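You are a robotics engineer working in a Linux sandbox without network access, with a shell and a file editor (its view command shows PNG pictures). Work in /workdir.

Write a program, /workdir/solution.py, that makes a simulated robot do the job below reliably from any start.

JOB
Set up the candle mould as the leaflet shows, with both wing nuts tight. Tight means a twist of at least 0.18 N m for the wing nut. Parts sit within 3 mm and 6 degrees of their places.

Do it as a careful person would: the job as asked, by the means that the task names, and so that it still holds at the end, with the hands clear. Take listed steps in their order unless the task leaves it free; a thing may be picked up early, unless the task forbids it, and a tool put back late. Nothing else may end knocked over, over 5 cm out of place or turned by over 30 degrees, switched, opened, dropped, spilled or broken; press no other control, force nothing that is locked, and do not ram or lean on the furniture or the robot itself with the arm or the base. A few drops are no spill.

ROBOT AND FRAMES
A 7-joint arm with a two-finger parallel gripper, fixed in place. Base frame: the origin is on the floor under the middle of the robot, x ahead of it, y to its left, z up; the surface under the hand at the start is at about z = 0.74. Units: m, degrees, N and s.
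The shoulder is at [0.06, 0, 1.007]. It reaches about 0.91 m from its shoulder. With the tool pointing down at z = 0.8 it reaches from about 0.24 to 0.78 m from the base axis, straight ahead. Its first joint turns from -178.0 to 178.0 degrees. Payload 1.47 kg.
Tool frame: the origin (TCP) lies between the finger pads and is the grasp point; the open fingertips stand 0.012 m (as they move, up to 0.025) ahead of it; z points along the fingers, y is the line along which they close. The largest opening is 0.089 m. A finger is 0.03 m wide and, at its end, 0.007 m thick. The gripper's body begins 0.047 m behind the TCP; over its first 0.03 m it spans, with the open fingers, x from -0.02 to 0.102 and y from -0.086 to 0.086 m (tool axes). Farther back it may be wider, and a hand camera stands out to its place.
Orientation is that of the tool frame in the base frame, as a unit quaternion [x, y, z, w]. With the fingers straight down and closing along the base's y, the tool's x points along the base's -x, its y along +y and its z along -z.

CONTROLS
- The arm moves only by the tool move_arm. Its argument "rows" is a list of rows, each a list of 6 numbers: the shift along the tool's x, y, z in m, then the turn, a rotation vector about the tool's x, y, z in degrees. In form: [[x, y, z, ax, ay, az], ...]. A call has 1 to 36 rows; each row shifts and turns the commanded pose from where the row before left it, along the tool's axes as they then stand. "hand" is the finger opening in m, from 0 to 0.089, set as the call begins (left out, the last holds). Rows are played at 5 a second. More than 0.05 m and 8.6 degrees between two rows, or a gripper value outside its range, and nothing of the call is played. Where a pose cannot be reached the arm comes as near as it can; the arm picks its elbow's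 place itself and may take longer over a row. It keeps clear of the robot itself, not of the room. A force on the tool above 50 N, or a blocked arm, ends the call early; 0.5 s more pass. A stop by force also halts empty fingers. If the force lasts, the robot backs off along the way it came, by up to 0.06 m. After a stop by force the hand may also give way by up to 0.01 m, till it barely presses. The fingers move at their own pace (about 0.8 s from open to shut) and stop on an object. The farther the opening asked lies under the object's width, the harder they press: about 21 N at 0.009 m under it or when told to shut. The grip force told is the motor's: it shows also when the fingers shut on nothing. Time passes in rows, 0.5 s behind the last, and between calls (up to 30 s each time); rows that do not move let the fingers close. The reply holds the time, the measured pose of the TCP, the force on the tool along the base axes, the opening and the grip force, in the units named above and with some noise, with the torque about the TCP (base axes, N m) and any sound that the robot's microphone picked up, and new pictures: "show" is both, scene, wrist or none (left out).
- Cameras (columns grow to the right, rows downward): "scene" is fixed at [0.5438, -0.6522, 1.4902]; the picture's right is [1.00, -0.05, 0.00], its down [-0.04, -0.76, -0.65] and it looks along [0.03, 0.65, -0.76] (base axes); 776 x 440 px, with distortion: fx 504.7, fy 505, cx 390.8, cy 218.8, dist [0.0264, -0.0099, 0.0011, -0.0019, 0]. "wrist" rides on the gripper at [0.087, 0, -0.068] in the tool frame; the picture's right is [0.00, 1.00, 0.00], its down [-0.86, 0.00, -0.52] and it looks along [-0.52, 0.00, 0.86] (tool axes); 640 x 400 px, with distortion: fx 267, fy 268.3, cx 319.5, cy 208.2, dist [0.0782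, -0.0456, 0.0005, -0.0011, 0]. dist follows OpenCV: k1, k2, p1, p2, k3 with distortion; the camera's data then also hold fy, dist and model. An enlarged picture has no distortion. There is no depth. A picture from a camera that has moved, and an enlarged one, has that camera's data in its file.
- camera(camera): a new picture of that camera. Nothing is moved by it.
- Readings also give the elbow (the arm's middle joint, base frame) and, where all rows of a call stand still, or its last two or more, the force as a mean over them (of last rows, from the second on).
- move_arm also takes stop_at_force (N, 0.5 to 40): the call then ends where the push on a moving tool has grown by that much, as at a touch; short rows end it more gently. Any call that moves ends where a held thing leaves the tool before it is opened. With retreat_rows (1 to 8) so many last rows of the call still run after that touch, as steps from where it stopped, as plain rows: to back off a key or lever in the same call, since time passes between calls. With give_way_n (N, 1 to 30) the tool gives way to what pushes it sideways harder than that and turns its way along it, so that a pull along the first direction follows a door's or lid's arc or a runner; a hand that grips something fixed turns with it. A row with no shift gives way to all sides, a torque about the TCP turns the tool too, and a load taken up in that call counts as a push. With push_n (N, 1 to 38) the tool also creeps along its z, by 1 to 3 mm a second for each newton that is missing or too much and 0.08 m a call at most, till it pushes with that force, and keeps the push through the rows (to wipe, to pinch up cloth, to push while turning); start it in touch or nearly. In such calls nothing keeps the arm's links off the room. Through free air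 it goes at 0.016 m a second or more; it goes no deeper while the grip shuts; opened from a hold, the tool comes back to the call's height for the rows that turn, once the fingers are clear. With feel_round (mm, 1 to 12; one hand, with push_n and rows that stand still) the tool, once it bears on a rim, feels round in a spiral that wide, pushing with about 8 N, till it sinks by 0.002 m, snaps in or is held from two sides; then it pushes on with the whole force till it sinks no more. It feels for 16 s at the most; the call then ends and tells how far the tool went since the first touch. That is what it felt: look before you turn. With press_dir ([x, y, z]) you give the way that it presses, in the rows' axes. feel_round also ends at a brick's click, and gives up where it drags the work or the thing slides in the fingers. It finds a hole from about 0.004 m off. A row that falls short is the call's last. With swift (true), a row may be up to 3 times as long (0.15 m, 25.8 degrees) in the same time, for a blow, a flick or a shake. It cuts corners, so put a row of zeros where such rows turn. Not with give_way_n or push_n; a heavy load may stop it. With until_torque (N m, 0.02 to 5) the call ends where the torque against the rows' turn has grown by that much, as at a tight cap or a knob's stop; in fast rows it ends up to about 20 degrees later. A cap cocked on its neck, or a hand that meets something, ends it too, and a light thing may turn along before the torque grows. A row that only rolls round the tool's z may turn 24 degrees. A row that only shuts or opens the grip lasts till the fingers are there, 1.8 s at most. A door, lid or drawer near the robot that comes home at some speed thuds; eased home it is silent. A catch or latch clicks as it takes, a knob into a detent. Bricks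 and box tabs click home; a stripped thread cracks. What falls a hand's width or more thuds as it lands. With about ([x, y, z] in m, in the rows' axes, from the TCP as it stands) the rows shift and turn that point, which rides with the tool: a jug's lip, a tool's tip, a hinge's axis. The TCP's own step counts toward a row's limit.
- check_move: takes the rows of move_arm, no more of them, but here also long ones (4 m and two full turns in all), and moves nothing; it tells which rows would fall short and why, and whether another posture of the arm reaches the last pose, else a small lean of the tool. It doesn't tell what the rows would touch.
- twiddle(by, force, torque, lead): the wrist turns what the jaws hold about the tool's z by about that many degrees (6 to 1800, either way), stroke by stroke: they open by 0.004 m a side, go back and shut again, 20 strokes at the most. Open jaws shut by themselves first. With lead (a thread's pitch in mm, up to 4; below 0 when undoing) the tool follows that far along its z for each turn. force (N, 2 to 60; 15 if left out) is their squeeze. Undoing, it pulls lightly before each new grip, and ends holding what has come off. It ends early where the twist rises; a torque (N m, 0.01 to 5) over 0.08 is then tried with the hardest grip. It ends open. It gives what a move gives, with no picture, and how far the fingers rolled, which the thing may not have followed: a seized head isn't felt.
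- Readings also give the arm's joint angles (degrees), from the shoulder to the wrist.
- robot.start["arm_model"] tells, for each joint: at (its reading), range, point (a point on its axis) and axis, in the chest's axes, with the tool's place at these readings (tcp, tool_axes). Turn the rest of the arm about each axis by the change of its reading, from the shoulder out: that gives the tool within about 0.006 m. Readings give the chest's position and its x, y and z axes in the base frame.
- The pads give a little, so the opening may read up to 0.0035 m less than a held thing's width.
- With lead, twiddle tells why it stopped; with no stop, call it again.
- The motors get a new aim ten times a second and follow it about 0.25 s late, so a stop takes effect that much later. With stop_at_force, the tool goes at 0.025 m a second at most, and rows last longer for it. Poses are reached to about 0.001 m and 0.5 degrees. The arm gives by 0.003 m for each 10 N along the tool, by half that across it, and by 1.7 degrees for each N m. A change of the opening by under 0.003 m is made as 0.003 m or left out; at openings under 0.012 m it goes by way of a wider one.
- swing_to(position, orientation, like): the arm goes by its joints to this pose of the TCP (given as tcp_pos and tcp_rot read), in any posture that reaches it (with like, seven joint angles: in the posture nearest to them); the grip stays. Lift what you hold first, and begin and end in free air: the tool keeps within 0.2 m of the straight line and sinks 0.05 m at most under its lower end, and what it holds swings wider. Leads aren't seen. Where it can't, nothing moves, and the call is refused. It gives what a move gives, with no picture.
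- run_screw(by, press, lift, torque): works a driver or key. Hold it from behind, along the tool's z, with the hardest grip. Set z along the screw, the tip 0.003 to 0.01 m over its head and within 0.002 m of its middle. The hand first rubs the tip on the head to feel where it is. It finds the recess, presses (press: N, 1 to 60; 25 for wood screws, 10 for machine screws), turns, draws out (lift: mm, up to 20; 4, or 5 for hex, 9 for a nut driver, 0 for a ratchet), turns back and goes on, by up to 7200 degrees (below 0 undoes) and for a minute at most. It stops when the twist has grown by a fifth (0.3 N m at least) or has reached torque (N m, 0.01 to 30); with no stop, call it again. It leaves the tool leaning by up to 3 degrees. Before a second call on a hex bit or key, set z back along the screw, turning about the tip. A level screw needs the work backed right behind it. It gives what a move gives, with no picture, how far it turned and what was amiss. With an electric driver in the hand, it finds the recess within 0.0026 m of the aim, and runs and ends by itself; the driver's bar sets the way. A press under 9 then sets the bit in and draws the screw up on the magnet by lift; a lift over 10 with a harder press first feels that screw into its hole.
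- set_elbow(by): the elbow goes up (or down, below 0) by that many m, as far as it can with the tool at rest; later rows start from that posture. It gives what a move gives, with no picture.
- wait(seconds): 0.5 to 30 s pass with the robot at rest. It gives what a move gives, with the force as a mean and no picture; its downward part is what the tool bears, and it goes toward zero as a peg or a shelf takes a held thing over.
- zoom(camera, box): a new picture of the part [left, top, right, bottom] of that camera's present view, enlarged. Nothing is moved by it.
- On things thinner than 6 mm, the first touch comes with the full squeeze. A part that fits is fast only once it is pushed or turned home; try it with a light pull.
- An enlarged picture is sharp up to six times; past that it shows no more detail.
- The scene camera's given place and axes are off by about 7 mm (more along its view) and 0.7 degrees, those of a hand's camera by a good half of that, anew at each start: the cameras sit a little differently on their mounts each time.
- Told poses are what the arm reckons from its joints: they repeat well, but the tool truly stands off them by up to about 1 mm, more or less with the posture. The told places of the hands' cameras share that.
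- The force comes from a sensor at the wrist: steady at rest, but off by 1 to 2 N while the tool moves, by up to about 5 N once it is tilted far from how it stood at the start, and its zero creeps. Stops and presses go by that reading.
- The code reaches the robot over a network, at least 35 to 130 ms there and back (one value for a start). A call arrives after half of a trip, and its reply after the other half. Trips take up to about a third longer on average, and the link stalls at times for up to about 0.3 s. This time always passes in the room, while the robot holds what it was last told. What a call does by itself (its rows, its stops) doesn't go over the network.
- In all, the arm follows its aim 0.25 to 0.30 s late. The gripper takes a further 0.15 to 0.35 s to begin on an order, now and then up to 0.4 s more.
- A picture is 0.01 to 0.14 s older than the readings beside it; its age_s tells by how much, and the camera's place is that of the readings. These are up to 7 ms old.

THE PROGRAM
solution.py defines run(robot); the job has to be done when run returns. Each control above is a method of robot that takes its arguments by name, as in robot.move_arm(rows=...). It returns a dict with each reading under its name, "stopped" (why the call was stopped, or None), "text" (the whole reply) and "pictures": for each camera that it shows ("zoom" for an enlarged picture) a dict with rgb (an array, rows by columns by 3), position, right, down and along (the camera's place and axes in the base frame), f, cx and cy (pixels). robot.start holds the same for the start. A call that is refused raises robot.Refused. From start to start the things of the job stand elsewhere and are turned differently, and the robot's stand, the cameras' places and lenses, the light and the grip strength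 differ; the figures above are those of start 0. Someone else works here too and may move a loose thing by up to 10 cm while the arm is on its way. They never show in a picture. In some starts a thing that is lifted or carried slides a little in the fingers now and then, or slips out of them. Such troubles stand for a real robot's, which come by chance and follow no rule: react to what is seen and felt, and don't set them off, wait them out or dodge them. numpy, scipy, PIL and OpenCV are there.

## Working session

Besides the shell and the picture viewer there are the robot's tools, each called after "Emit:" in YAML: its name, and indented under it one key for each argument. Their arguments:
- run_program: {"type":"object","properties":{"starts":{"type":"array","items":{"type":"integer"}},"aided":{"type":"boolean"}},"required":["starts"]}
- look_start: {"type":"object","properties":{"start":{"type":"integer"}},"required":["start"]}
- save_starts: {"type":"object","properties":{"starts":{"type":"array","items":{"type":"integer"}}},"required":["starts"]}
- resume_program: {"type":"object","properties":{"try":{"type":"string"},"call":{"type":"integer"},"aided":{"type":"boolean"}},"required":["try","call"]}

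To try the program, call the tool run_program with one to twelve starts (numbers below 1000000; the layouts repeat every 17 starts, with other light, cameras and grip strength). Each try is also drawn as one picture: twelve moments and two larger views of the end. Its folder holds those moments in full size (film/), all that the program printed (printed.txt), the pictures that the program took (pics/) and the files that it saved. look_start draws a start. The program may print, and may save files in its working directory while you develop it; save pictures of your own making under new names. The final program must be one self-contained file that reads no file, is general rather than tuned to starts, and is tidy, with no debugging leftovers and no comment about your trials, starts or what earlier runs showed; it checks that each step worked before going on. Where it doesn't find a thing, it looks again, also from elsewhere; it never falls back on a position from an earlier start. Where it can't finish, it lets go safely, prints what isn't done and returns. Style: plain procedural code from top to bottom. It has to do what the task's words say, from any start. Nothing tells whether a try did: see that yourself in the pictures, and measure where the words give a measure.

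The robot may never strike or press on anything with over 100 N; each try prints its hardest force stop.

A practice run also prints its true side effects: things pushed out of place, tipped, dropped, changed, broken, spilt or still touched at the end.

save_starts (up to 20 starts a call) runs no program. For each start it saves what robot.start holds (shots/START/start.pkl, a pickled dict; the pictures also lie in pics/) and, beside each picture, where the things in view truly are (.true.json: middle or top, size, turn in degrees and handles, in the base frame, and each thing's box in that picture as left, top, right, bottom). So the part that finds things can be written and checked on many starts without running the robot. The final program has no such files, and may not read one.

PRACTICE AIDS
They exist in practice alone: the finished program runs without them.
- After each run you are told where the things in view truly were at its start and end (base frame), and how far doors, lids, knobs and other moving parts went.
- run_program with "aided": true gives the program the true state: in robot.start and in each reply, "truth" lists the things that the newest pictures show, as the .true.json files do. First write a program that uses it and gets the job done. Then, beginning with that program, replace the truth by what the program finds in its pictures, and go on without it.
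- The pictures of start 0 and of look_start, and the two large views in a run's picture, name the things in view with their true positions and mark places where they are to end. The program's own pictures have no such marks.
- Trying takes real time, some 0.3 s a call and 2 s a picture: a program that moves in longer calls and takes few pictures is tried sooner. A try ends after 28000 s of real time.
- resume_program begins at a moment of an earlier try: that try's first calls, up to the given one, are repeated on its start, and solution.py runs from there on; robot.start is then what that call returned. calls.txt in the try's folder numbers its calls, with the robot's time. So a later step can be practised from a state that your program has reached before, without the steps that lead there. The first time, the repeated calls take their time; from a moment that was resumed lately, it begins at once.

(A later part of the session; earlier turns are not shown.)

```bash
cd /workdir && cat runs/037_start303/log.txt | cut -c1-210 | sed -n 36,220p
```

```text
  32  868.2  < travel T[496.5  40.5 973.3] tilt135.0 yaw-40.3 = None z973.1 err[-0.1 -0.  -0.2] F[0.2, -0.6, 0.9] w0.0 g15.7 J[-39, -34, 54, 149, -21, 25, 74]
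  33  868.2  refresh base pic13 share 0.76 d[ 0.1  0.1 -0. ] r[-0.  -0.  -0.1] T[603.8 -50.5 740.3] tilt0.1 yaw-90.5 NOW [603.8 -50.5 740.3]
  34  868.2  elbow {'by': 0.044324055963637525} [-11.3, -21.4, 27.6, 146.7, -49.6, 36.2, 94.2] [0.0019, 0.036, 1.2969]
  35  872.6  < travel T[581.6  17.1 948.9] tilt175.0 yaw1.9 = None z948.5 err[ 0.2  0.4 -0.4] F[-0.1, -0.2, -0.5] w0.0 g15.6 J[-6, 7, 9, 112, -1, 55, 0]
  36  872.6  refresh round seal pic14 share 0.51 d[-0.3  0.4  0.1] r[ 0.  0. -0.] T[605.2  18.2 755.6] tilt0.2 yaw-80.4 NOW [605.2  18.2 755.6]
  36  872.6  refresh round tube pic14 share 0.90 d[ 2.3 -0.4 -0.9] r[-1.5 -1.6 -0.3] T[607.5  17.5 771.3] tilt2.3 yaw-131.0 NOW [607.5  17.5 771.3]
  36  872.6  refresh round tube pic14 share 0.89 d[0.1 0.  0.3] r[ 0.   0.  -0.2] T[607.5  17.5 771.6] tilt2.2 yaw-131.2 NOW [607.5  17.5 771.6]
  36  872.6  < look_over round tube = True [0.0024 0.0000 2.1907]
  36  872.6  > pick bridge {'width': 0.02, 'cost': 1.812, 'total': 6.556}final>seat
  37  876.4    < travel T[602.7 -53.9 943.6] tilt173.1 yaw-90.0 = None z943.2 err[-0.4 -0.2 -0.3] F[-0.3, 0.3, -0.3] w0.036 g0.0 J[-6, 15, -1, 101, 8, 62, 78]
  38  876.4    refresh bridge pic15 share 0.91 d[ 0.3 -0.  -0. ] r[-0.  -0.  -0.1] T[603.6 -50.6 865.8] tilt6.9 yaw-90.1 NOW [603.6 -50.6 865.8]
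  38  876.4    refresh bridge pic15 share 0.91 d[-0.  0. -0.] r[-0. -0.  0.] T[603.6 -50.6 865.8] tilt6.9 yaw-90.1 NOW [603.6 -50.6 865.8]
  40  879.6    < sink 0.0300 6 0.0050 [   0.    0. 1000.] = False z893.1 err[ 0.   0.2 -0.5] F[-0.1, 0.0, 0.0] w0.036 g0.0 J[-6, 18, -1, 106, 8, 55, 76]
  41  881.2    < set_hand 0.0080 = None z893.0 err[-0.2  0.2 -0.6] F[-0.1, 0.0, 0.1] w0.02 g20.9 J[-6, 18, -1, 106, 9, 55, 76]
  42  881.2    !! stopped in row 6: the held thing left the tool; the commanded pose is now the measured one ['stopped in row 6: the held thing left the tool; the commanded pose is now the measured one']
  43  884.5  PRINT trying again: the bridge slipped out of the fingers
  43  884.5  > recover bridge
  44  888.0    < travel T[ 500.    0. 1050.] tilt180.0 yaw0.0 = None z1050.0 err[-0.5  0.3  0. ] F[-0.2, -0.1, -0.2] w0.0 g17.2 J[-3, -7, 3, 111, 0, 76, 0]
  44  888.0    > seek bridge
  45  890.4      < travel T[581.2 -49.  973.4] tilt170.0 yaw-5.4 = None z973.0 err[-0.1 -0.5 -0.3] F[-0.1, -0.2, 0.1] w0.0 g17.5 J[-6, 3, 0, 115, 0, 51, 0]
  47  895.0      < travel T[ 566.2 -186.7  921.9] tilt135.0 yaw74.6 = None z921.9 err[ 0.   0.1 -0. ] F[0.2, 0.0, -1.0] w0.0 g16.9 J[-37, 27, 1, 94, 41, 80, -126]
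  49  902.9      < travel T[592.1  89.2 921.9] tilt135.0 yaw-85.4 = None z921.8 err[-0.3 -0.4 -0.1] F[0.2, 0.0, 0.7] w0.0 g16.8 J[40, 27, -17, 95, -34, 77, 122]
  51  905.8      < travel T[505.   67.8 909.1] tilt130.0 yaw-50.4 = None z909.3 err[-0.4  0.5  0.2] F[0.5, -0.3, 0.8] w0.0 g17.1 J[44, -1, -16, 139, -67, 55, 126]
  52  905.8      < hints [pic16 pic17 pic18 pic19] bridge arr = [[602.  -51.4 870.7] [652.7 -49.3 736.1] [ 657.5 -177.1  740. ] [699.5 -41.1 740. ]] 
  53  924.7      < travel T[ 580.3  -49.3 1087.3] tilt170.0 yaw-5.4 = None z1087.5 err[-0.4 -0.4  0.1] F[-0.5, 0.0, -0.1] w0.0 g16.9 J[35, 0, -41, 99, 0, 70, 0]
  55  929.4      < travel T[ 564.3 -188.4 1035.6] tilt135.0 yaw74.6 = None z1035.7 err[-0.2 -0.2  0.1] F[0.1, 0.4, -0.8] w0.0 g17.4 J[-8, 26, -39, 83, 54, 102, -124]
  56  929.4      refresh bridge pic21 share 0.90 d[-0.  -0.1 -0. ] r[ 0.1 -0.1 -0. ] T[600.5 -50.6 865.4] tilt7.2 yaw-89.7 NOW [600.5 -50.6 865.4]
  56  929.4      < inspect bridge [602.  -51.4 870.7] = True pic21 share 0.90 d[-0.  -0.1 -0. ] r[ 0.1 -0.1 -0. ] T[600.5 -50.6 865.4] tilt7.2 yaw-89.7 -> T[600.5 -50.6 865.4] tilt7.2 yaw-89.7 TRUE [601. -51. 8
  57  939.5  < travel T[ 481.6 -120.2  973.3] tilt135.0 yaw29.7 = None z973.6 err[-0.1  0.6  0.3] F[-0.2, -0.2, 0.0] w0.0 g17.4 J[8, -23, -34, 147, 45, 33, -91]
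  59  945.9  < travel T[592.3  89.8 973.3] tilt135.0 yaw-85.3 = None z973.4 err[-0.4  0.   0.1] F[0.3, -0.4, 0.6] w0.0 g17.6 J[15, 24, 14, 90, -45, 89, 125]
  60  945.9  refresh base pic23 share 0.81 d[-1.1 -0.5 -0. ] r[-0.   0.  -0.4] T[602.7 -51.  740.3] tilt0.1 yaw-90.9 NOW [602.7 -51.  740.3]
  61  950.7  < travel T[540.5 -46.2 998.6] tilt160.0 yaw-5.5 = None z999.0 err[-0.5 -0.6  0.3] F[-0.3, 0.3, 0.1] w0.0 g17.0 J[-6, -12, 0, 131, 0, 40, 0]
  62  950.7  refresh base pic24 share 0.86 d[-0.3  0.6  0. ] r[0. 0. 0.] T[602.4 -50.4 740.4] tilt0.1 yaw-90.9 NOW [602.4 -50.4 740.4]
  62  950.7  refresh bridge pic24 share 0.91 d[1.4 0.1 0.3] r[0.1 1.3 0.6] T[600.5 -50.4 865.7] tilt6.9 yaw-89.7 NOW [600.5 -50.4 865.7]
  62  950.7  refresh bridge pic24 share 0.91 d[ 0.  0. -0.] r[-0. -0. -0.] T[600.5 -50.4 865.7] tilt6.9 yaw-89.7 NOW [600.5 -50.4 865.7]
  62  950.7  < look_over bridge = True [0.0020 0.0144 7.0354]
  63  955.3  < travel T[ 572.  -154.2  962.2] tilt135.0 yaw74.6 = None z962.4 err[-0.5 -0.7  0.2] F[0.2, 0.4, -0.9] w0.0 g17.1 J[-23, 22, -13, 95, 46, 85, -125]
  64  955.3  refresh base pic25 share 0.78 d[ 0.1 -0.1  0. ] r[-0. -0. -0.] T[602.5 -50.5 740.4] tilt0.1 yaw-90.9 NOW [602.5 -50.5 740.4]
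  64  955.3  refresh bridge pic25 share 0.88 d[ 0.2 -0.2  0.3] r[-0.4 -0.9 -0.2] T[600.9 -50.7 866.1] tilt6.8 yaw-89.8 NOW [600.9 -50.7 866.1]
  64  955.3  refresh bridge pic25 share 0.89 d[ 0.1  0.  -0. ] r[ 0.  -0.3 -0. ] T[600.9 -50.7 866. ] tilt6.9 yaw-89.8 NOW [600.9 -50.7 866. ]
  64  955.3  < look_over bridge = True [0.0018 0.0147 6.9922]
  65  959.9  < travel T[ 564.7  -48.1 1007.6] tilt170.0 yaw-5.4 = None z1008.0 err[-0.2  0.6  0.4] F[0.0, 0.1, 0.1] w0.0 g17.4 J[3, -1, -9, 114, 0, 57, 0]
  66  959.9  refresh base pic26 share 0.87 d[ 0.4 -0.2  0. ] r[-0. -0.  0.] T[602.9 -50.8 740.4] tilt0.1 yaw-90.9 NOW [602.9 -50.8 740.4]
  66  959.9  refresh bridge pic26 share 0.93 d[-0.5  0.1 -0.3] r[ 0.3 -0.2  0.1] T[600.8 -50.8 865.7] tilt7.3 yaw-89.6 NOW [600.8 -50.8 865.7]
  66  959.9  refresh bridge pic26 share 0.92 d[-0. -0. -0.] r[0. 0. 0.] T[600.8 -50.8 865.7] tilt7.3 yaw-89.6 NOW [600.8 -50.8 865.7]
  66  959.9  < look_over bridge = True [0.0023 0.0143 7.3742]
  66  959.9  PRINT trying again: the bridge does not sit right
  67  963.4  < travel T[ 480.7 -120.3  973.3] tilt135.0 yaw29.7 = None z972.7 err[-0.3  0.1 -0.5] F[0.0, -0.1, 0.0] w0.0 g16.8 J[11, -24, -37, 147, 43, 32, -89]
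  69  968.8  < travel T[495.7  40.4 973.3] tilt135.0 yaw-40.3 = None z973.0 err[-0.4 -0.2 -0.3] F[0.2, -0.2, 0.8] w0.0 g17.1 J[-39, -34, 54, 149, -22, 26, 74]
  70  968.8  refresh base pic28 share 0.76 d[-0.   0.3 -0. ] r[-0. -0. -0.] T[602.8 -50.4 740.4] tilt0.1 yaw-90.9 NOW [602.8 -50.4 740.4]
  70  968.8  > pick bridge {'width': 0.02, 'cost': 1.725, 'total': 6.461}final>seat
  71  968.8    elbow {'by': 0.044578409984206584} [-6.3, -20.7, 23.0, 146.7, -52.2, 37.5, 95.8] [0.0038, 0.0271, 1.2982]
  72  973.5    < travel T[599.6 -54.2 943.5] tilt172.7 yaw-89.6 = None z942.5 err[-0.2 -0.4 -0.8] F[-0.4, -0.1, -0.1] w0.036 g0.0 J[-12, 13, 4, 104, 6, 60, 78]
  73  973.5    refresh bridge pic29 share 0.90 d[ 0.   0.3 -0. ] r[-0.  -0.  -0.1] T[600.8 -50.6 865.7] tilt7.3 yaw-89.7 NOW [600.8 -50.6 865.7]
  73  973.5    refresh bridge pic29 share 0.90 d[ 0.  0. -0.] r[-0. -0. -0.] T[600.8 -50.6 865.7] tilt7.2 yaw-89.7 NOW [600.8 -50.6 865.7]
  75  976.7    < sink 0.0300 6 0.0050 [   0.    0. 1000.] = False z893.2 err[ 0.1 -0.2 -0.3] F[-0.3, -0.4, -0.3] w0.036 g0.0 J[-12, 17, 4, 108, 7, 53, 77]
  76  978.0    < set_hand 0.0080 = None z893.2 err[ 0.1 -0.2 -0.3] F[-0.2, -0.3, -0.2] w0.02 g20.7 J[-12, 17, 4, 108, 7, 53, 77]
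  77  978.0    !! stopped in row 7: the held thing left the tool; the commanded pose is now the measured one ['stopped in row 7: the held thing left the tool; the commanded pose is now the measured one']
  78  981.3  PRINT trying again: the bridge slipped out of the fingers
  78  981.3  > recover bridge
  79  984.5    < travel T[ 500.    0. 1050.] tilt180.0 yaw0.0 = None z1049.9 err[-0.6  0.2 -0.1] F[0.0, 0.0, -0.2] w0.0 g16.8 J[-9, -8, 9, 112, 1, 75, -1]
  79  984.5    > seek bridge
  80  986.7      < travel T[578.7 -48.9 973.4] tilt170.0 yaw-5.4 = None z972.9 err[ 0.3 -0.3 -0.4] F[-0.3, -0.3, -0.1] w0.0 g17.0 J[-11, 2, 6, 115, 0, 51, 0]
  82  991.4      < travel T[ 563.6 -186.7  921.9] tilt135.0 yaw74.6 = None z921.6 err[-0.2 -0.7 -0.3] F[-0.2, 0.1, -1.0] w0.0 g17.1 J[-42, 27, 6, 95, 39, 79, -125]
  84  999.3      < travel T[589.7  89.3 921.9] tilt135.0 yaw-85.4 = None z921.4 err[-0.5  0.2 -0.5] F[0.7, -0.3, 0.7] w0.0 g17.3 J[36, 27, -12, 95, -37, 78, 124]
  86 1002.2      < travel T[502.6  67.9 909.1] tilt130.0 yaw-50.4 = None z909.0 err[-0.8 -0.  -0.1] F[0.2, -0.3, 1.0] w0.0 g17.0 J[38, -2, -10, 139, -67, 54, 126]
  87 1002.2      < hints [pic30 pic31 pic32 pic33] bridge arr = [[596.8 -51.7 873.4] [650.5 -39.3 765. ] [547.  79. 740.] [ 657. -179.  740.]] 
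  88 1022.3      < travel T[ 575.1  -49.6 1090. ] tilt170.0 yaw-5.5 = None z1090.0 err[-0.3 -0.2 -0. ] F[0.1, -0.2, 0.2] w0.0 g17.0 J[30, 0, -35, 100, 0, 70, 0]
  90 1027.0      < travel T[ 558.8 -188.7 1038.3] tilt135.0 yaw74.5 = None z1038.2 err[-0.3  0.2 -0.1] F[0.4, 0.0, -0.7] w0.0 g17.0 J[-11, 24, -35, 84, 51, 101, -123]
  92 1041.4      < travel T[ 585.7   90.  1038.3] tilt135.0 yaw-85.5 = None z1038.1 err[ 0.9  0.5 -0.2] F[0.5, -0.5, 0.9] w0.0 g16.7 J[78, 42, -74, 88, -4, 81, 94]
  93 1041.4      < inspect bridge [596.8 -51.7 873.4] = False pic36 share 0.14 d[-0.1 -0.   0.4] r[ 1.3 -2.1  0.9] T[602.8 -50.3 872.8] tilt2.3 yaw-90.1 TRUE [597. -51. 872.]
  94 1041.4      elbow {'by': 0.05782267065006818} [53.6, 23.9, -33.4, 86.5, -30.0, 88.0, 111.4] [0.1781, 0.1111, 1.2568]
  95 1055.7      < travel T[628.8 -37.8 984.7] tilt170.0 yaw-3.8 = None z984.6 err[ 0.4  0.4 -0.1] F[0.1, -0.2, 0.3] w0.0 g16.9 J[18, 12, -24, 102, 6, 56, -4]
  97 1060.1      < travel T[ 616.6 -177.3  933. ] tilt135.0 yaw76.2 = None z933.3 err[-0.  -0.3  0.3] F[-0.1, -0.1, -0.6] w0.0 g17.4 J[-26, 35, -9, 81, 46, 87, -124]
  99 1073.7      < travel T[635.2 102.  933. ] tilt135.0 yaw-83.8 = None z933.6 err[-0.1  0.6  0.5] F[0.6, -0.1, 0.8] w0.0 g16.9 J[63, 47, -55, 84, -7, 73, 102]
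 101 1073.7      elbow {'by': 0.04491869369304235} [43.8, 36.5, -25.1, 83.0, -28.9, 78.2, 115.2] [0.2289, 0.1309, 1.214]
 102 1087.5      < travel T[591.6 -35.4 977.6] tilt160.0 yaw-3.8 = None z977.4 err[-0.4  0.3 -0.2] F[0.1, -0.1, 0.3] w0.0 g17.0 J[17, -1, -21, 123, -1, 37, 1]
 103 1087.5      < inspect bridge [650.5 -39.3 765. ] = False pic40 share 0.19 d[-1.2  2.   0.7] r[ 5.3 -3.1 -1.4] T[652.3 -60.  788.7] tilt92.5 yaw-96.3 TRUE [597. -51. 872.]
 104 1099.3      < travel T[525.5  75.5 984.7] tilt170.0 yaw9.2 = None z984.6 err[-0.5  0.8 -0.1] F[0.2, -0.1, -0.1] w0.0 g17.5 J[23, -7, -13, 125, -2, 52, 1]
 106 1104.0      < travel T[545.  -63.1 933. ] tilt135.0 yaw89.2 = None z933.0 err[0.1 0.  0. ] F[0.1, 0.1, -1.0] w0.0 g16.7 J[-3, 20, -25, 104, 47, 86, -134]
 107 1104.0      < inspect bridge [547.  79. 740.] = False pic42 share 0.06 d[ 1.1  2.3 -0.9] r[-3.4 -5.6  3.2] T[563.1  59.9 757.1] tilt95.1 yaw-81.5 TRUE [597. -51. 872.]
 108 1114.4      < travel T[ 636.1 -172.7  984.7] tilt170.0 yaw-16.7 = None z984.6 err[-0.2 -0.4 -0.1] F[0.1, 0.1, 0.2] w0.0 g17.3 J[23, 24, -49, 94, 21, 60, -13]
 110 1118.9      < travel T[ 593.1 -306.   933. ] tilt135.0 yaw63.3 = None z932.9 err[-0.1  0.3 -0.1] F[0.1, 0.4, -0.6] w0.0 g16.6 J[-32, 42, -20, 71, 54, 92, -123]
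 111 1118.9      < inspect bridge [ 657. -179.  740.] = False pic44 share 0.17 d[-1.4 -1.1 -1.4] r[-1.4  2.2  0.5] T[ 668.6 -161.1  768.6] tilt92.4 yaw99.5 TRUE [597. -51. 872.]
 112 1129.5      < travel T[ 451.5   -0.  1006.3] tilt160.0 yaw0.0 0.0000 = None z1005.6 err[-0.3  0.3 -0.6] F[-0.2, 0.0, 0.6] w0.0 g17.3 J[2, -31, -1, 146, -1, 45, 1]
 114 1132.0      < travel T[ 380.7 -224.6 1006.3] tilt160.0 yaw-35.0 0.0000 = None z1006.3 err[-0.2  1.  -0. ] F[-0.2, 0.0, 0.3] w0.0 g16.5 J[-20, -32, -13, 145, -10, 46, 8]
 116 1134.7      < travel T[ 585.8 -382.  1001.6] tilt155.0 yaw-36.0 0.0000 = None z1001.1 err[-0.2  0.7 -0.4] F[-0.4, 0.0, 0.8] w0.0 g17.0 J[-19, 17, -18, 99, 8, 39, -5]
 118 1137.5      < travel T[ 695.7 -135.1 1001.6] tilt155.0 yaw-12.0 0.0000 = None z1001.6 err[-0.1  0.7 -0. ] F[-0.3, 0.0, 0.4] w0.0 g17.3 J[-4, 16, -8, 99, 3, 39, -1]
 120 1140.6      < travel T[ 695.7  135.1 1001.6] tilt155.0 yaw12.0 0.0000 = None z1001.5 err[ 0.2  0.4 -0.1] F[-0.1, -0.3, 0.4] w0.0 g17.8 J[10, 16, 1, 98, -1, 39, 1]
 122 1143.5      < travel T[ 585.8  382.  1001.6] tilt155.0 yaw36.0 0.0000 = None z1001.7 err[0.2 0.3 0.1] F[0.0, 0.1, -0.1] w0.0 g17.3 J[24, 17, 12, 98, -5, 39, 3]
 124 1146.2      < travel T[ 368.5  241.  1006.3] tilt160.0 yaw38.0 0.0000 = None z1006.6 err[0.7 0.1 0.2] F[-0.2, -0.1, -0.2] w0.0 g16.9 J[25, -32, 11, 145, 8, 45, -6]
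 125 1146.2      < hints [pic45 pic46 pic47 pic48] bridge arr = [[602.1 -50.7 859.4] [660.9 -58.8 747. ] [740. 624. 740.] [556. 616. 740.]] 
 126 1153.6      < travel T[ 580.4  -48.7 1076.1] tilt170.0 yaw-5.3 = None z1075.8 err[ 0.4 -0.3 -0.2] F[0.0, 0.1, 0.1] w0.0 g17.5 J[1, 0, -6, 101, 0, 68, 0]
 128 1158.1      < travel T[ 564.5 -187.8 1024.4] tilt135.0 yaw74.7 = None z1024.9 err[-0.1 -0.   0.4] F[0.2, 0.2, -0.8] w0.0 g17.3 J[-29, 22, -11, 85, 44, 94, -120]
 130 1172.4      < travel T[ 590.5   91.  1024.4] tilt135.0 yaw-85.3 = None z1024.2 err[ 0.3  0.5 -0.2] F[0.3, -0.2, 0.6] w0.0 g17.2 J[45, 23, -23, 86, -33, 88, 114]
 131 1172.4      refresh bridge pic54 share 0.91 d[ 0. -0.  0.] r[ 0.  -0.2 -0. ] T[598. -51. 865.] tilt9.7 yaw90.7 NOW [598. -51. 865.]
 131 1172.4      < inspect bridge [602.1 -50.7 859.4] = True pic54 share 0.91 d[ 0. -0.  0.] r[ 0.  -0.2 -0. ] T[598. -51. 865.] tilt9.7 yaw90.7 -> T[598. -51. 865.] tilt9.7 yaw90.7 TRUE [597. -51. 872.]
 132 1187.1  < travel T[ 480.7 -120.   973.3] tilt135.0 yaw29.7 = None z973.2 err[ 0.5  0.7 -0.1] F[-0.1, 0.1, -0.1] w0.0 g17.6 J[39, -46, -66, 150, -10, 24, -50]
 134 1187.1  elbow {'by': 0.0882879318419869} [0.2, -21.5, -27.2, 146.8, 49.7, 36.5, -94.0] [-0.0041, -0.0241, 1.2969]
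 135 1195.0  < travel T[591.3  89.9 973.3] tilt135.0 yaw-85.3 = None z973.0 err[-0.2  0.3 -0.3] F[0.4, -0.2, 0.7] w0.0 g17.2 J[11, 25, 20, 90, -47, 90, 126]
 136 1195.0  refresh base pic56 share 0.79 d[-1.2 -0.5 -0. ] r[-0.  -0.  -0.5] T[601.7 -50.9 740.4] tilt0.1 yaw-91.5 NOW [601.7 -50.9 740.4]
 136 1195.0  > pick bridge {'width': 0.024, 'cost': 4.056, 'total': 4.224}spare
 137 1199.5    < travel T[597.4 -65.5 932.5] tilt170.0 yaw-89.3 = None z932.5 err[-0.5 -0.4  0. ] F[-0.4, 0.1, -0.4] w0.0389 g0.1 J[-29, 17, 21, 101, 3, 63, 78]
 138 1199.5    refresh bridge pic57 share 0.91 d[0.1 0.  0. ] r[-0.   0.  -0.1] T[598.1 -50.9 865. ] tilt9.7 yaw90.6 NOW [598.1 -50.9 865. ]
 138 1199.5    refresh bridge pic57 share 0.92 d[ 0. -0.  0.] r[-0.  0. -0.] T[598.1 -50.9 865. ] tilt9.7 yaw90.6 NOW [598.1 -50.9 865. ]
 140 1202.5    < sink 0.0300 6 0.0050 [   2.1 -173.6  984.8] = False z883.0 err[ 0.1 -0.3 -0.1] F[-0.2, -0.1, -0.1] w0.0389 g0.0 J[-28, 20, 21, 106, 3, 56, 79]
 141 1204.0    < set_hand 0.0000 = None z882.8 err[-0.  -0.2 -0.3] F[-0.5, 0.2, -0.1] w0.0209 g21.0 J[-28, 20, 21, 106, 3, 55, 78]
 142 1204.0    !! stopped in row 7: the held thing left the tool; the commanded pose is now the measured one ['stopped in row 7: the held thing left the tool; the commanded pose is now the measured one']
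 143 1207.6  PRINT trying again: the bridge slipped out of the fingers
 144 1211.0  < travel T[ 500.    0. 1050.] tilt180.0 yaw0.0 = None z1050.0 err[-0.1  0.3  0. ] F[-0.3, 0.2, -0.2] w0.0599 g0.2 J[-26, -8, 25, 111, 3, 76, -3]
 144 1211.0  PRINT (['bridge', 'first nut', 'second nut'], ['first nut', 'second nut'])
 144 1211.0  PRINT calls 144 pics 58 cpu 144 time 1211.0 ['bridge', 'first nut', 'second nut'] [0, 0]
```

View /workdir/runs/037_start303/film.png

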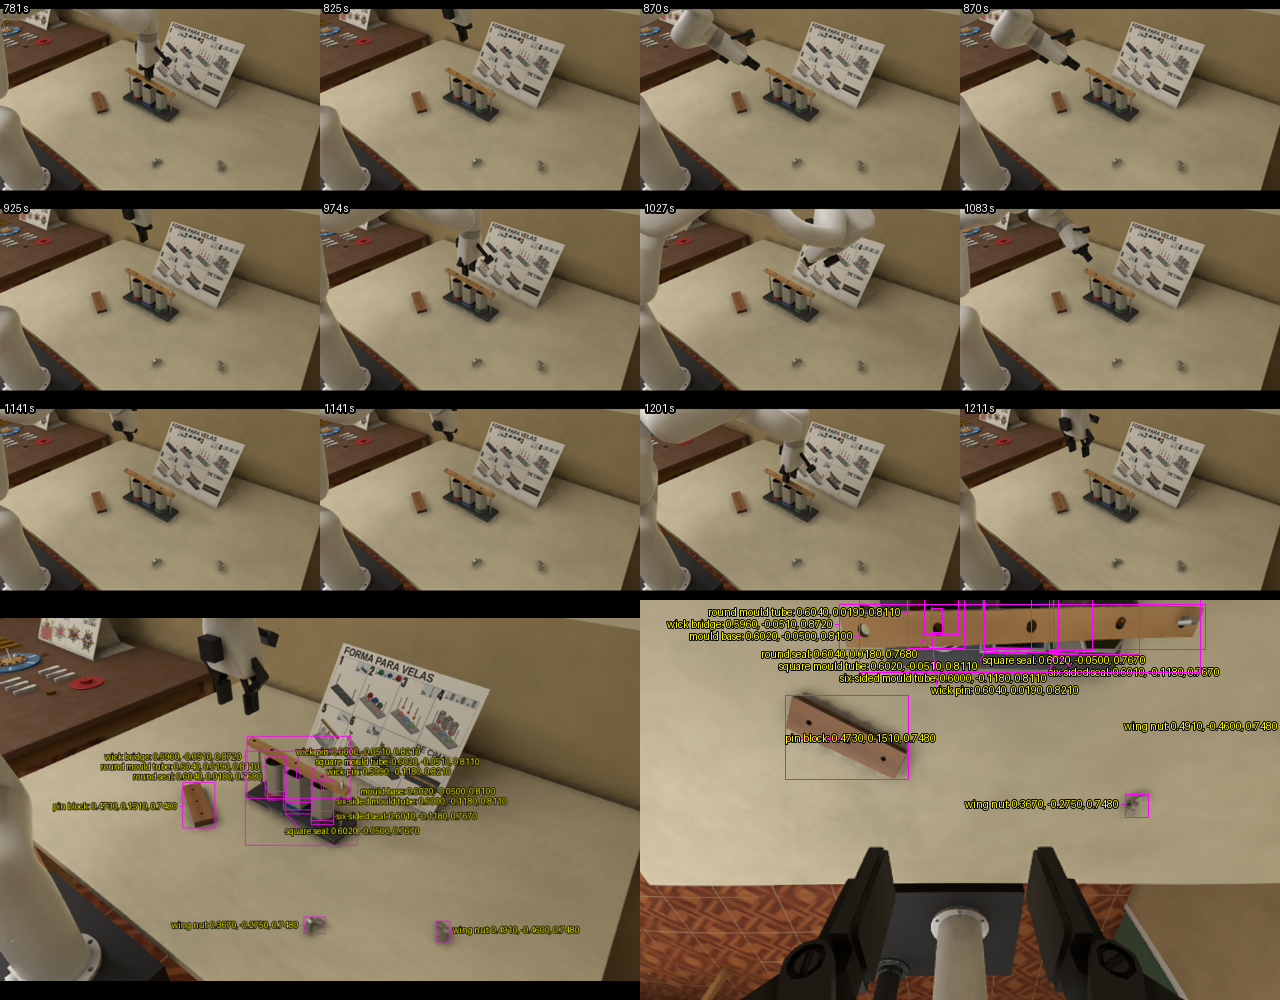

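```bash
cd /workdir && cat ed.py && sed -n 1,218p src/a_models.py
```

```text
import glob
def rep(old,new):
    hits=[f for f in glob.glob('src/*.py') if old in open(f).read()]
    assert len(hits)==1 and open(hits[0]).read().count(old)==1,(hits,old)
    s=open(hits[0]).read();open(hits[0],'w').write(s.replace(old,new))
def fn(name,new):
    f=[f for f in glob.glob('src/*.py') if f'\ndef {name}(' in open(f).read()];assert len(f)==1,name
    s=open(f[0]).read();a=s.index(f'\ndef {name}(')+1
    b=s.find('\n\n\n',a); b=len(s)-1 if b<0 else b
    open(f[0],'w').write(s[:a]+new.strip('\n')+s[b:])
"""Sets up the candle mould: seals, wick pins, tubes, bridge, wing nuts.

Poses are 4x4 matrices in the base frame, in metres; model sizes are in millimetres.
Every thing is found by fitting its model's edges to pictures of the wrist camera.
"""
from itertools import product

import cv2
import numpy as np
from scipy.ndimage import maximum_filter1d
from scipy.spatial.transform import Rotation

inv = np.linalg.inv
norm = np.linalg.norm

TABLE = 0.74
PLATE = 0.015                            # the top of the mould's plate above the table
SHOULDER = np.array([0.06, 0.0, 1.007])
SIDES = {'round': 32, 'square': 4, 'six-sided': 6}
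SEAT_X = {'round': -68, 'square': 0, 'six-sided': 68}
STUD_X = (-119, 119)
STEPS = ('seal', 'pin', 'tube', 'bridge', 'nut')
NUTS = ('first nut', 'second nut')
LEAN = 60                                # the leaflet's slope
LENS = np.array([0.087, 0.0, -0.068])    # the wrist camera in the tool frame
UP = np.array([0.0, 0.0, 1.0])
HOME = np.array([[1, 0, 0, 0.5], [0, -1, 0, 0], [0, 0, -1, 1.05], [0, 0, 0, 1.0]])
TABLE_TOP = np.array([[0.31, -0.68, TABLE], [0.97, 0.70, TABLE]])
MAP_CELL = 0.004
ON_TABLE = (10, 10, 0.1, 0.1, 0.1, 20)   # a fit's play in mm and degrees
ANYHOW = (10, 10, 10, 10, 10, 20)
VIEWS = ((0, 10), (80, 45), (-80, 45), (0, 50))   # headings and leans from which a lost thing is looked for
SEEN, FOUND, SURE = 0.4, 0.5, 0.65       # a picture's support that confirms a thing, finds it anew, ends all doubt
ABOVE_PIN = 0.12                         # a tube this far above its seal is clear of the pin
PITCH = 0.001                            # the studs' thread
TWIST = 0.48                             # N m to which the nuts are turned

S = {}       # the robot, its last reading, the commanded pose, the camera's correction
THINGS = {}  # name: kind, pose, and whether it is seated on the mould


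# ---------------------------------------------------------------- geometry

def shift(x=0.0, y=0.0, z=0.0):
    T = np.eye(4)
    T[:3, 3] = x, y, z
    return T


def turn(x=0.0, y=0.0, z=0.0):
    T = np.eye(4)
    T[:3, :3] = Rotation.from_rotvec([x, y, z], degrees=True).as_matrix()
    return T


def apply(T, P):
    return P @ np.swapaxes(T[..., :3, :3], -1, -2) + (T[:3, 3] if T.ndim == 2 else T[..., None, :3, 3])


def placed(T, p):
    T = T.copy()
    T[:3, 3] = p
    return T


def unit(v):
    return v / np.maximum(norm(v, axis=-1, keepdims=True), 1e-12)


def rotvec(T):
    return Rotation.from_matrix(T[:3, :3]).as_rotvec(degrees=True)


def angle(a, b, axis):
    return np.degrees(np.arctan2((np.cross(a, b) * axis).sum(-1), (a * b).sum(-1)))


def tilt(T):
    return np.degrees(np.arccos(np.clip(T[..., 2, 2], -1, 1)))


def azimuth(p):
    return np.degrees(np.arctan2(p[1] - SHOULDER[1], p[0] - SHOULDER[0]))


# ---------------------------------------------------------------- models

def lathe(profile, n, x=0):
    """A closed (apothem, height) profile swept round an n-gon: vertices and quads."""
    k = 1 / np.cos(np.pi / n) if n <= 6 else 1.0
    angles = (np.arange(n) + 0.5 * (n == 4)) * 2 * np.pi / n
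    V = [[x + k * r * np.cos(a), k * r * np.sin(a), z] for r, z in profile for a in angles]
    m = len(profile)
    F = [[i * n + j, i * n + (j + 1) % n, (i + 1) % m * n + (j + 1) % n, (i + 1) % m * n + j]
         for i in range(m) for j in range(n)]
    return np.array(V), np.array(F)


def ring(inner, outer, low, high, n, x=0):
    return lathe([(inner, low), (outer, low), (outer, high), (inner, high)], n, x)


def box(xs, ys, zs):
    (x0, x1), (y0, y1) = sorted(xs), sorted(ys)
    V = [[x, y, z] for z in sorted(zs) for x, y in ((x0, y0), (x1, y0), (x1, y1), (x0, y1))]
    return np.array(V, float), np.array([[3, 2, 1, 0], [4, 5, 6, 7], [0, 1, 5, 4],
                                         [1, 2, 6, 5], [2, 3, 7, 6], [3, 0, 4, 7]])


def wing(side):
    outline = [(6.3, 2.5), (15.8, 5.4), (19.6, 12), (18.7, 18.7), (13.2, 19.6), (6.1, 8.7)]
    V = [[side * x, side * y, z] for y in (-2.25, 2.25) for x, z in outline]
    F = [[j, j + 6, (j + 1) % 6 + 6, (j + 1) % 6] for j in range(6)]
    return np.array(V), np.array(F + [[0, 1, 2, 3], [0, 3, 4, 5], [9, 8, 7, 6], [11, 10, 9, 6]])


def hole_mark(radius, z, x):
    return ring(radius, radius + 0.01, z - 0.01, z + 0.01, 16, x)


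def mesh(pieces):
    starts = np.cumsum([0] + [len(V) for V, _ in pieces])
    V = np.vstack([V for V, _ in pieces]) / 1000
    F = np.vstack([F + s for (_, F), s in zip(pieces, starts)])
    N = np.cross(V[F[:, 2]] - V[F[:, 0]], V[F[:, 3]] - V[F[:, 1]])
    F, N = F[norm(N, axis=1) > 1e-12], unit(N[norm(N, axis=1) > 1e-12])
    faces_at = {}
    for i, face in enumerate(F.tolist()):
        for a, b in zip(face, face[1:] + face[:1]):
            faces_at.setdefault((min(a, b), max(a, b)), []).append(i)
    E = np.array([[*ends, faces[0], faces[-1]] for ends, faces in faces_at.items()])
    E = E[norm(V[E[:, 0]] - V[E[:, 1]], axis=1) > 1e-4]
    sharp = (N[E[:, 2]] * N[E[:, 3]]).sum(1) < np.cos(np.radians(25))
    return dict(V=V, F=F, N=N, E=E, sharp=sharp, pieces=np.split(V, starts[1:-1]),
                middle=(V.min(0) + V.max(0)) / 2, radius=norm(np.ptp(V, axis=0)) / 2)


def surface(m, gap):
    """Points over a mesh's faces, at most gap apart."""
    points = []
    for a, b, c, d in m['V'][m['F']]:
        u = np.linspace(0, 1, 2 + int(max(norm(b - a), norm(c - d)) / gap))[:, None, None]
        v = np.linspace(0, 1, 2 + int(max(norm(d - a), norm(c - b)) / gap))[:, None]
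        points.append(((a + u * (b - a)) * (1 - v) + (d + u * (c - d)) * v).reshape(-1, 3))
    points = np.vstack(points)
    return points[np.unique(np.round(points * 2 / gap), axis=0, return_index=True)[1]]


def spread(tilts, spins):
    return [turn(x=a) @ turn(z=b) for a in tilts for b in spins]


def model(pieces, rests, period, leans=()):
    """rests: the ways it lies on the table, the usual one first; period: its symmetry in yaw;
    leans: samples of the ways it may lie on other things."""
    m = mesh(pieces)
    m['rests'] = [shift(z=-apply(T, m['V'])[:, 2].min()) @ placed(T, -apply(T, m['middle']) * [1, 1, 0])
                  if i or period == 0 else T for i, T in enumerate(rests)]
    m['leans'] = [placed(T, -apply(T, m['middle'])) for T in leans]
    return dict(m, period=period or 360, fine=surface(m, 0.002), coarse=surface(m, 0.008))


def build_models():
    upright = np.eye(4)
    stud = [(0, 15), (3, 15), (3, 138), (2.4, 139), (0, 139)]
    shaft = [(0, 15), (2.4, 15), (2.4, 100), (0.75, 106), (0, 106)]
    V, F = box((0, 297), (-210, 210), (-1, 0))
    models = {
        'base': model([box((-134.5, 134.5), (-42, 42), (3, 15))]
                      + [ring(24.4, 27.1, 15, 21.2, SIDES[s], SEAT_X[s]) for s in SIDES]
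                      + [lathe(stud, 16, x) for x in STUD_X], [upright], 360),
        'stud': model([lathe([(0, 125), (3, 125), *stud[2:]], 24)], [upright], 10),
        'leaflet': model([(apply(turn(y=-LEAN), V) + [0, 0, 4], F)], [upright], 360),
        'block': model([box((-75, 75), (-22, 22), (0, 16))], [upright], 180),
        'bridge': model([box((-132.8, 132.8), (-10, 10), (0, 14))]
                        + [hole_mark(3.4, z, x) for x in (*STUD_X, *SEAT_X.values()) for z in (0, 14)],
                        [upright, turn(x=90)], 180,
                        [turn(y=a) @ turn(x=b) for a in range(0, 33, 4) for b in range(0, 180, 30)]),
        'pin': model([lathe(shaft, 16), ring(0, 9, 12, 15, 24), ring(0, 2.4, 0, 12, 16)],
                     [turn(y=95.2)], 0, spread(range(0, 121, 8), [0])),
        'nut': model([ring(3.3, 8, 0, 9, 24), wing(1), wing(-1)],
                     [turn(x=90), turn(x=118.5), turn(x=90) @ turn(z=17), turn(x=90) @ turn(z=-17),
                      upright, turn(x=180)], 0, spread(range(0, 181, 18), range(0, 180, 18)))}
    seal = [(2.75, 0), (23, 0), (23, 16), (19.6, 16), (19.6, 21), (17.6, 25), (4.15, 25), (2.75, 23)]
    for shape, n in SIDES.items():
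        period = 360 // n if n <= 6 else 10
        models[shape + ' seal'] = model([lathe(seal, n)], [upright, turn(x=180), turn(x=90)], period,
                                        spread(range(0, 181, 15), range(0, period, 15)))
        models[shape + ' tube'] = model([ring(20.05, 22.95, 0, 80, n)], [upright, turn(x=90)], period,
                                        spread(range(0, 91, 10), range(0, period, 15)))
    return models


MODELS = build_models()


def reach_of_tips(width):
    """How far the fingertips stand ahead of the TCP at this opening."""
    return np.sqrt(0.055 ** 2 - (width / 2 - 0.009) ** 2) - 0.030


def hand_model(width):
    key = 'hand', round(width * 1000)
    if key not in MODELS:
        y, tip = key[1] / 2, 1000 * reach_of_tips(width)
        pieces = [box((-33, 33), (-52, 52), (-150, -60)), box((-26, 26), (-40, 40), (-60, -47)),
                  box((-53, -28), (-17, 17), (-125, -83))]
        for s in (-1, 1):
            pieces += [box((-15, 15), (s * y, s * (y + 7.5)), (tip - 18, tip)),
                       box((-16, 16), (s * y, s * (y + 14)), (tip - 42, tip - 18)),
                       box((-17, 17), (s * y, s * (y + 23)), (tip - 54, tip - 42)),
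                       box((-17, 17), (s * y, s * (y + 34)), (tip - 70, tip - 54)),
                       box((-13, 13), (s * 20, s * (56 + 0.68 * y)), (-100, tip - 61))]
        camera = [box((68, 106), (-19, 19), (-90, -50)), box((30, 80), (-8, 8), (-125, -82)),
                  ring(0, 46, -270, -140, 12)]
        whole = mesh(pieces + camera)
        MODELS[key] = dict(mesh(pieces), corners=whole['V'], coarse=surface(whole, 0.008))
    return MODELS[key]
```

```bash
cd /workdir && cat src/e_seek.py
```

```text
# ---------------------------------------------------------------- looking

def snap(points=None, margin=0.01):
    """A picture from the wrist camera, enlarged on these points, or of its whole view."""
    box = [0, 0, 640, 400]
    if points is not None:
        lens = dict(S['lens'], tool=S['tool'])
        u = np.clip(project(lens, np.atleast_2d(points)), 0, [640, 400])
        rim = margin * lens['f'] / norm(np.atleast_2d(points).mean(0) - camera_pose(lens)[:3, 3])
        half = np.clip(((np.ptp(u, axis=0) / 2 + rim) / [1.6, 1]).max(), 34, 200) * np.array([1.6, 1])
        middle = np.clip((u.min(0) + u.max(0)) / 2, half, [640, 400] - half)
        box = [int(v) for v in (*middle - half, *middle + half)]
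    view = S['robot'].zoom(camera='wrist', box=box)['pictures']['zoom']
    riders = [(hand_model(S['width']), S['tool'])]
    if S['held']:
        riders.append((MODELS[THINGS[S['held']['name']]['kind']], S['tool'] @ S['held']['pose']))
    return picture_record(view, S['tool'], riders)


def corners_of(name):
    return apply(THINGS[name]['pose'], MODELS[THINGS[name]['kind']]['V'])


def middle_of(name):
    return apply(THINGS[name]['pose'], MODELS[THINGS[name]['kind']]['middle'])


def viewpoint(point, distance, heading, lean):
    T = turn(z=azimuth(point) + heading) @ turn(y=-lean) @ turn(x=180)
    return placed(T, point - apply(T, LENS + distance * np.array([-0.34, 0, 0.94])))


def go_and_see(point, distance=0.22, heading=0, lean=20, name=None):
    """Takes the camera as near to this view of the point as it can get with the arm at ease and nothing in between.
    With a load it keeps farther off."""
    distance += 0.12 * bool(S['held'])
    choices = np.array(list(product((0, 0.05, 0.1), (0, -45, 45, -90, 90), (0, -15, 15, -30, 30))))
    tools = np.array([viewpoint(point, distance + more, heading + aside, lean + dip) for more, aside, dip in choices])
    around = point + 0.012 * np.array([(1, 0, 0), (0, 1, 0), (-1, 0, 0), (0, -1, 0)])
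    blocked = [np.mean(sum(hidden(m, apply(inv(T), eye), apply(inv(T), around)) for m, T in covering(name)) > 0)
               for eye in apply(tools, LENS[None])[:, 0]]
    travel(tools[np.argmin(strain(tools) + crowding(body_points(tools, S['width'], load_points()), room())
                           + abs(choices) @ [15, 0.015, 0.05] + 2.5 * np.array(blocked))])


def riding_on(name):
    return [n for other, t in THINGS.items() if t['on'] == name for n in (other, *riding_on(other))]


def put(name, pose):
    """Notes a thing's new pose; what stands on it goes along."""
    thing = THINGS[name]
    for other in riding_on(name):
        if THINGS[other]['pose'] is not None:
            THINGS[other]['pose'] = pose @ inv(thing['last']) @ THINGS[other]['pose']
    thing.update(pose=pose, last=pose)


def refresh(name, pics, play, span, aside=0.0):
    """Fits a thing anew near its noted pose and, while in doubt, from so far to each side of it.
    Tells whether the pictures show it there."""
    thing, fits = THINGS[name], []
    for x, y in dict.fromkeys([(0, 0), (aside, 0), (-aside, 0), (0, aside), (0, -aside)]):
        pose, share = fit(pics, thing['kind'], shift(x, y) @ thing['pose'], play, span, covering(name))
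        fits.append((pose, share - 0.1 * bool(x or y)))
        if fits[-1][1] > SURE + 0.05:
            break
    pose, share = max(fits, key=lambda f: f[1])
    if share > SEEN:
        put(name, pose)
    return share > SEEN


def out_of_view(name, pics):
    """Whether the pictures show too little of the thing's place to tell if it is there."""
    return support(pics, THINGS[name]['kind'], THINGS[name]['pose'], covering(name))[1] < 30


def candidates(pics, name, box, rests=None, cell=0.002, count=4):
    """Poses of the thing in the box, the best first, each with the support of the edges that no other thing explains.
    It lies on the box's floor in one of the rests or, without them, in any way and at any height."""
    thing, riders = THINGS[name], riding_on(name)
    kind, covers = thing['kind'], covering(name, *riders)
    alike, fits = [cover for cover in covers if cover[0] is MODELS[kind]], []
    pics = [brass_only(unexplained(pic, alike)) if kind == 'pin' else unexplained(pic, covers) for pic in pics]
    if rests:
        poses = likely_poses(pics, kind, rests, *box, cell, covers, count)
    else:
        poses = likely_poses(pics, kind, MODELS[kind]['leans'], *box, cell,
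                             covering(*THINGS.keys() - {'leaflet'}), count)
    for pose in poses:
        pose = nearest_twin(name, pose)
        along = covers + [(m, pose @ inv(thing['last']) @ T) for m, T in covering(*THINGS.keys() - riders)]
        pose, share = fit(pics, kind, pose, ON_TABLE if rests else ANYHOW, 2.5 * cell, along)
        in_view = support(pics, kind, pose, covers)[1] / max(1, support(pics, kind, pose, [])[1])
        fits.append((pose, share * min(1, 0.7 * max(2, len(pics)) * in_view)))
    return sorted(fits, key=lambda f: -f[1])


def best_poses(pics, name, box, cell, count):
    """Tries each way of lying on the table and, while none fits well, on the mould's plate and in all other ways.
    A part is also tried on its way into its place, where the mould's edges would mask its own."""
    thing, m, fits = THINGS[name], MODELS[THINGS[name]['kind']], []
    for level in (S['table'], S['table'] + PLATE, None):
        if fits and (fits[0][1] > SURE or box is TABLE_TOP or not m['leans']):
            break
        if level:
            floor, each = [[x, y, level] for x, y, _ in box], max(3, count // len(m['rests']))
            fits += [f for rest in m['rests'] for f in candidates(pics, name, floor, [rest], cell, each)]
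        else:
            fits += candidates(pics, name, box, None, cell, count)
        fits.sort(key=lambda f: -f[1])
    if thing['onto'] and THINGS[thing['onto']]['pose'] is not None:
        seat = THINGS[thing['onto']]['pose'] @ thing['at']
        if (box[0] < seat[:3, 3])[:2].all() and (seat[:3, 3] < box[1])[:2].all():
            fits += [fit(pics, thing['kind'], shift(z=z) @ seat, (1, 1, 3, 3, 3, 3), 0.004, covering(name))
                     for z in np.arange(0, thing['entry'], 0.007)]
    return sorted(fits, key=lambda f: -f[1])


def inspect(name, point):
    """Looks closely and from several sides for the thing round a point; notes it if it is there."""
    kind, pics = THINGS[name]['kind'], []
    radius = MODELS[kind]['radius']
    point = np.array([*point[:2], max(point[2], S['table'] + min(radius, 0.04) - 0.012)])
    for view, hopeless, enough in zip(VIEWS, (0, 0.3, 0.35, 0), (1, SURE, FOUND + 0.05, FOUND)):
        go_and_see(point, 0.17 + radius, *view)
        pics.append(snap(point, radius + 0.025))
        if len(pics) > 1:
            cell = np.clip(radius / 20, 0.0013, 0.003)
            pose, share = best_poses(pics, name, point + [[-0.022], [0.022]], cell, 16)[0]
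            if share > enough:
                put(name, pose)
                refresh(name, pics, (2, 2, 2, 2, 2, 3), 0.0015)
                return True
            if share < hopeless:
                break
            if share > SEEN:
                point = apply(pose, MODELS[kind]['middle'])
    return False


def nearest_twin(name, pose):
    """Of the poses that look alike, the one that suits the job."""
    thing = THINGS[name]
    if 'tube' in thing['kind'] and pose[:3, 2] @ [*unit(pose[:2, 3] - SHOULDER[:2]), -5] > 0:
        return pose @ shift(z=0.08) @ turn(x=180)
    if name == 'bridge' and pose[2, 2] < 0:
        return pose @ shift(z=0.014) @ turn(x=180)
    if name in ('block', 'base') and thing['last'] is not None and pose[:3, 0] @ thing['last'][:3, 0] < 0:
        return pose @ turn(z=180)
    return pose


def survey():
    """Pictures of the whole table, from other places each time."""
    pics, aside = [], (0, 8, -8)[S['surveys'] % 3]
    S['surveys'] += 1
    for heading, radius, lean in np.array([(0, 0.45, 20), (-35, 0.45, 20), (-36, 0.7, 25), (-12, 0.7, 25),
                                           (12, 0.7, 25), (36, 0.7, 25), (38, 0.45, 20)]) + [aside, 0, 0]:
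        T = turn(z=heading) @ turn(y=-lean) @ turn(x=180)
        eye = apply(turn(z=heading), np.array([radius, 0, 1.1])) + [*SHOULDER[:2], 0]
        travel(placed(T, eye - apply(T, LENS)), None if S['held'] else 0.0)
        pics.append(snap())
    return pics


def hints(pics, name, box):
    """Places that are worth a closer look for the thing, the likeliest first."""
    m, places = MODELS[THINGS[name]['kind']], []
    if name not in NUTS or box is not TABLE_TOP:
        fits = best_poses(pics, name, box, np.clip(m['radius'] / 15, 0.002, 0.004), 12)
        places = [apply(pose, m['middle']) for pose, share in fits if share > 0.2][:8]
    apart = []
    for some in (places, blobs(pics, *box, covering(name, *riding_on(name)), 3)):
        for place in some:
            if len(apart) < (2 if some is places else 4) and all(norm(place - other) > 0.018 for other in apart):
                apart.append(place)
    return apart


def seek(name, pics=None):
    """Finds a thing that is not where it was: first round its last place, then on the whole table."""
    thing = THINGS[name]
    thing.update(pose=None, on=None, done=False, moved=False, strayed=True)
    for heading in (0, None, 40, -40):
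        if heading is None or thing['last'] is None:
            box, views, pics = TABLE_TOP, pics or survey(), None
        else:
            point = np.array([*apply(thing['last'], MODELS[thing['kind']]['middle'])[:2], S['table'] + 0.02])
            box, views = point + [[-0.14, -0.14, -0.016], [0.14, 0.14, 0.13]], []
            for aside, lean in VIEWS:
                go_and_see(point, 0.3, heading + aside, lean)
                views.append(snap(point, 0.16))
        if any(inspect(name, place) for place in hints(views, name, box)):
            return
    raise LookupError(f'the {name} was not found')


def find_base(pics):
    """Finds the mould's base, and from views all round it how the camera truly sits on the hand."""
    pose = candidates(pics, 'base', TABLE_TOP, MODELS['base']['rests'], 0.004, 3)[0][0]
    put('base', pose)
    middle, views, results = pose[:3, 3] + 0.04 * UP, list(pics), []
    for heading, lean in ((90, 0), (0, 40), (0, 0), (-90, 20), (-140, 0)):
        travel(viewpoint(middle, 0.28, heading, lean))
        views.append(snap(middle, 0.13))
    for yaw in (0, 180):
        S['mount_error'], fitted = np.eye(4), pose @ turn(z=yaw)
        for span in (0.012, 0.002):
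            fitted, share = fit(views, 'base', fitted, (10, 10, 3, 0.05, 0.05, 10), span, [],
                                mount_play=(5, 5, 5, 0.6, 0.6, 0.6))
        results.append((share, fitted, S['mount_error']))
    share, pose, S['mount_error'] = max(results, key=lambda result: result[0])
    S['table'] = pose[2, 3]
    put('base', pose)
    return share > FOUND


def find_things():
    list_things()
    S.update(mount_error=np.eye(4), table=TABLE)
    for _ in range(3):
        pics = survey()
        if find_base(pics):
            break
    else:
        raise LookupError('the base was not found')
    for name in ('leaflet', 'block', 'bridge', *(f'{s} {part}' for part in ('tube', 'seal') for s in reversed(SIDES))):
        cell = 0.004 if name == 'leaflet' else 0.002
        pose = candidates(pics, name, TABLE_TOP * [1, 1, 0] + S['table'] * UP, MODELS[name]['rests'][:1], cell, 6)[0][0]
        put(name, fit(pics, name, pose, ON_TABLE, 0.004, covering())[0])
        if name == 'block':
            for i, shape in enumerate(SIDES):
                put(f'{shape} pin', THINGS[name]['pose'] @ shift(0.05 * (i - 1), 0, 0.004))
                THINGS[f'{shape} pin']['on'] = name
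    for name in NUTS:
        seek(name, pics)
```

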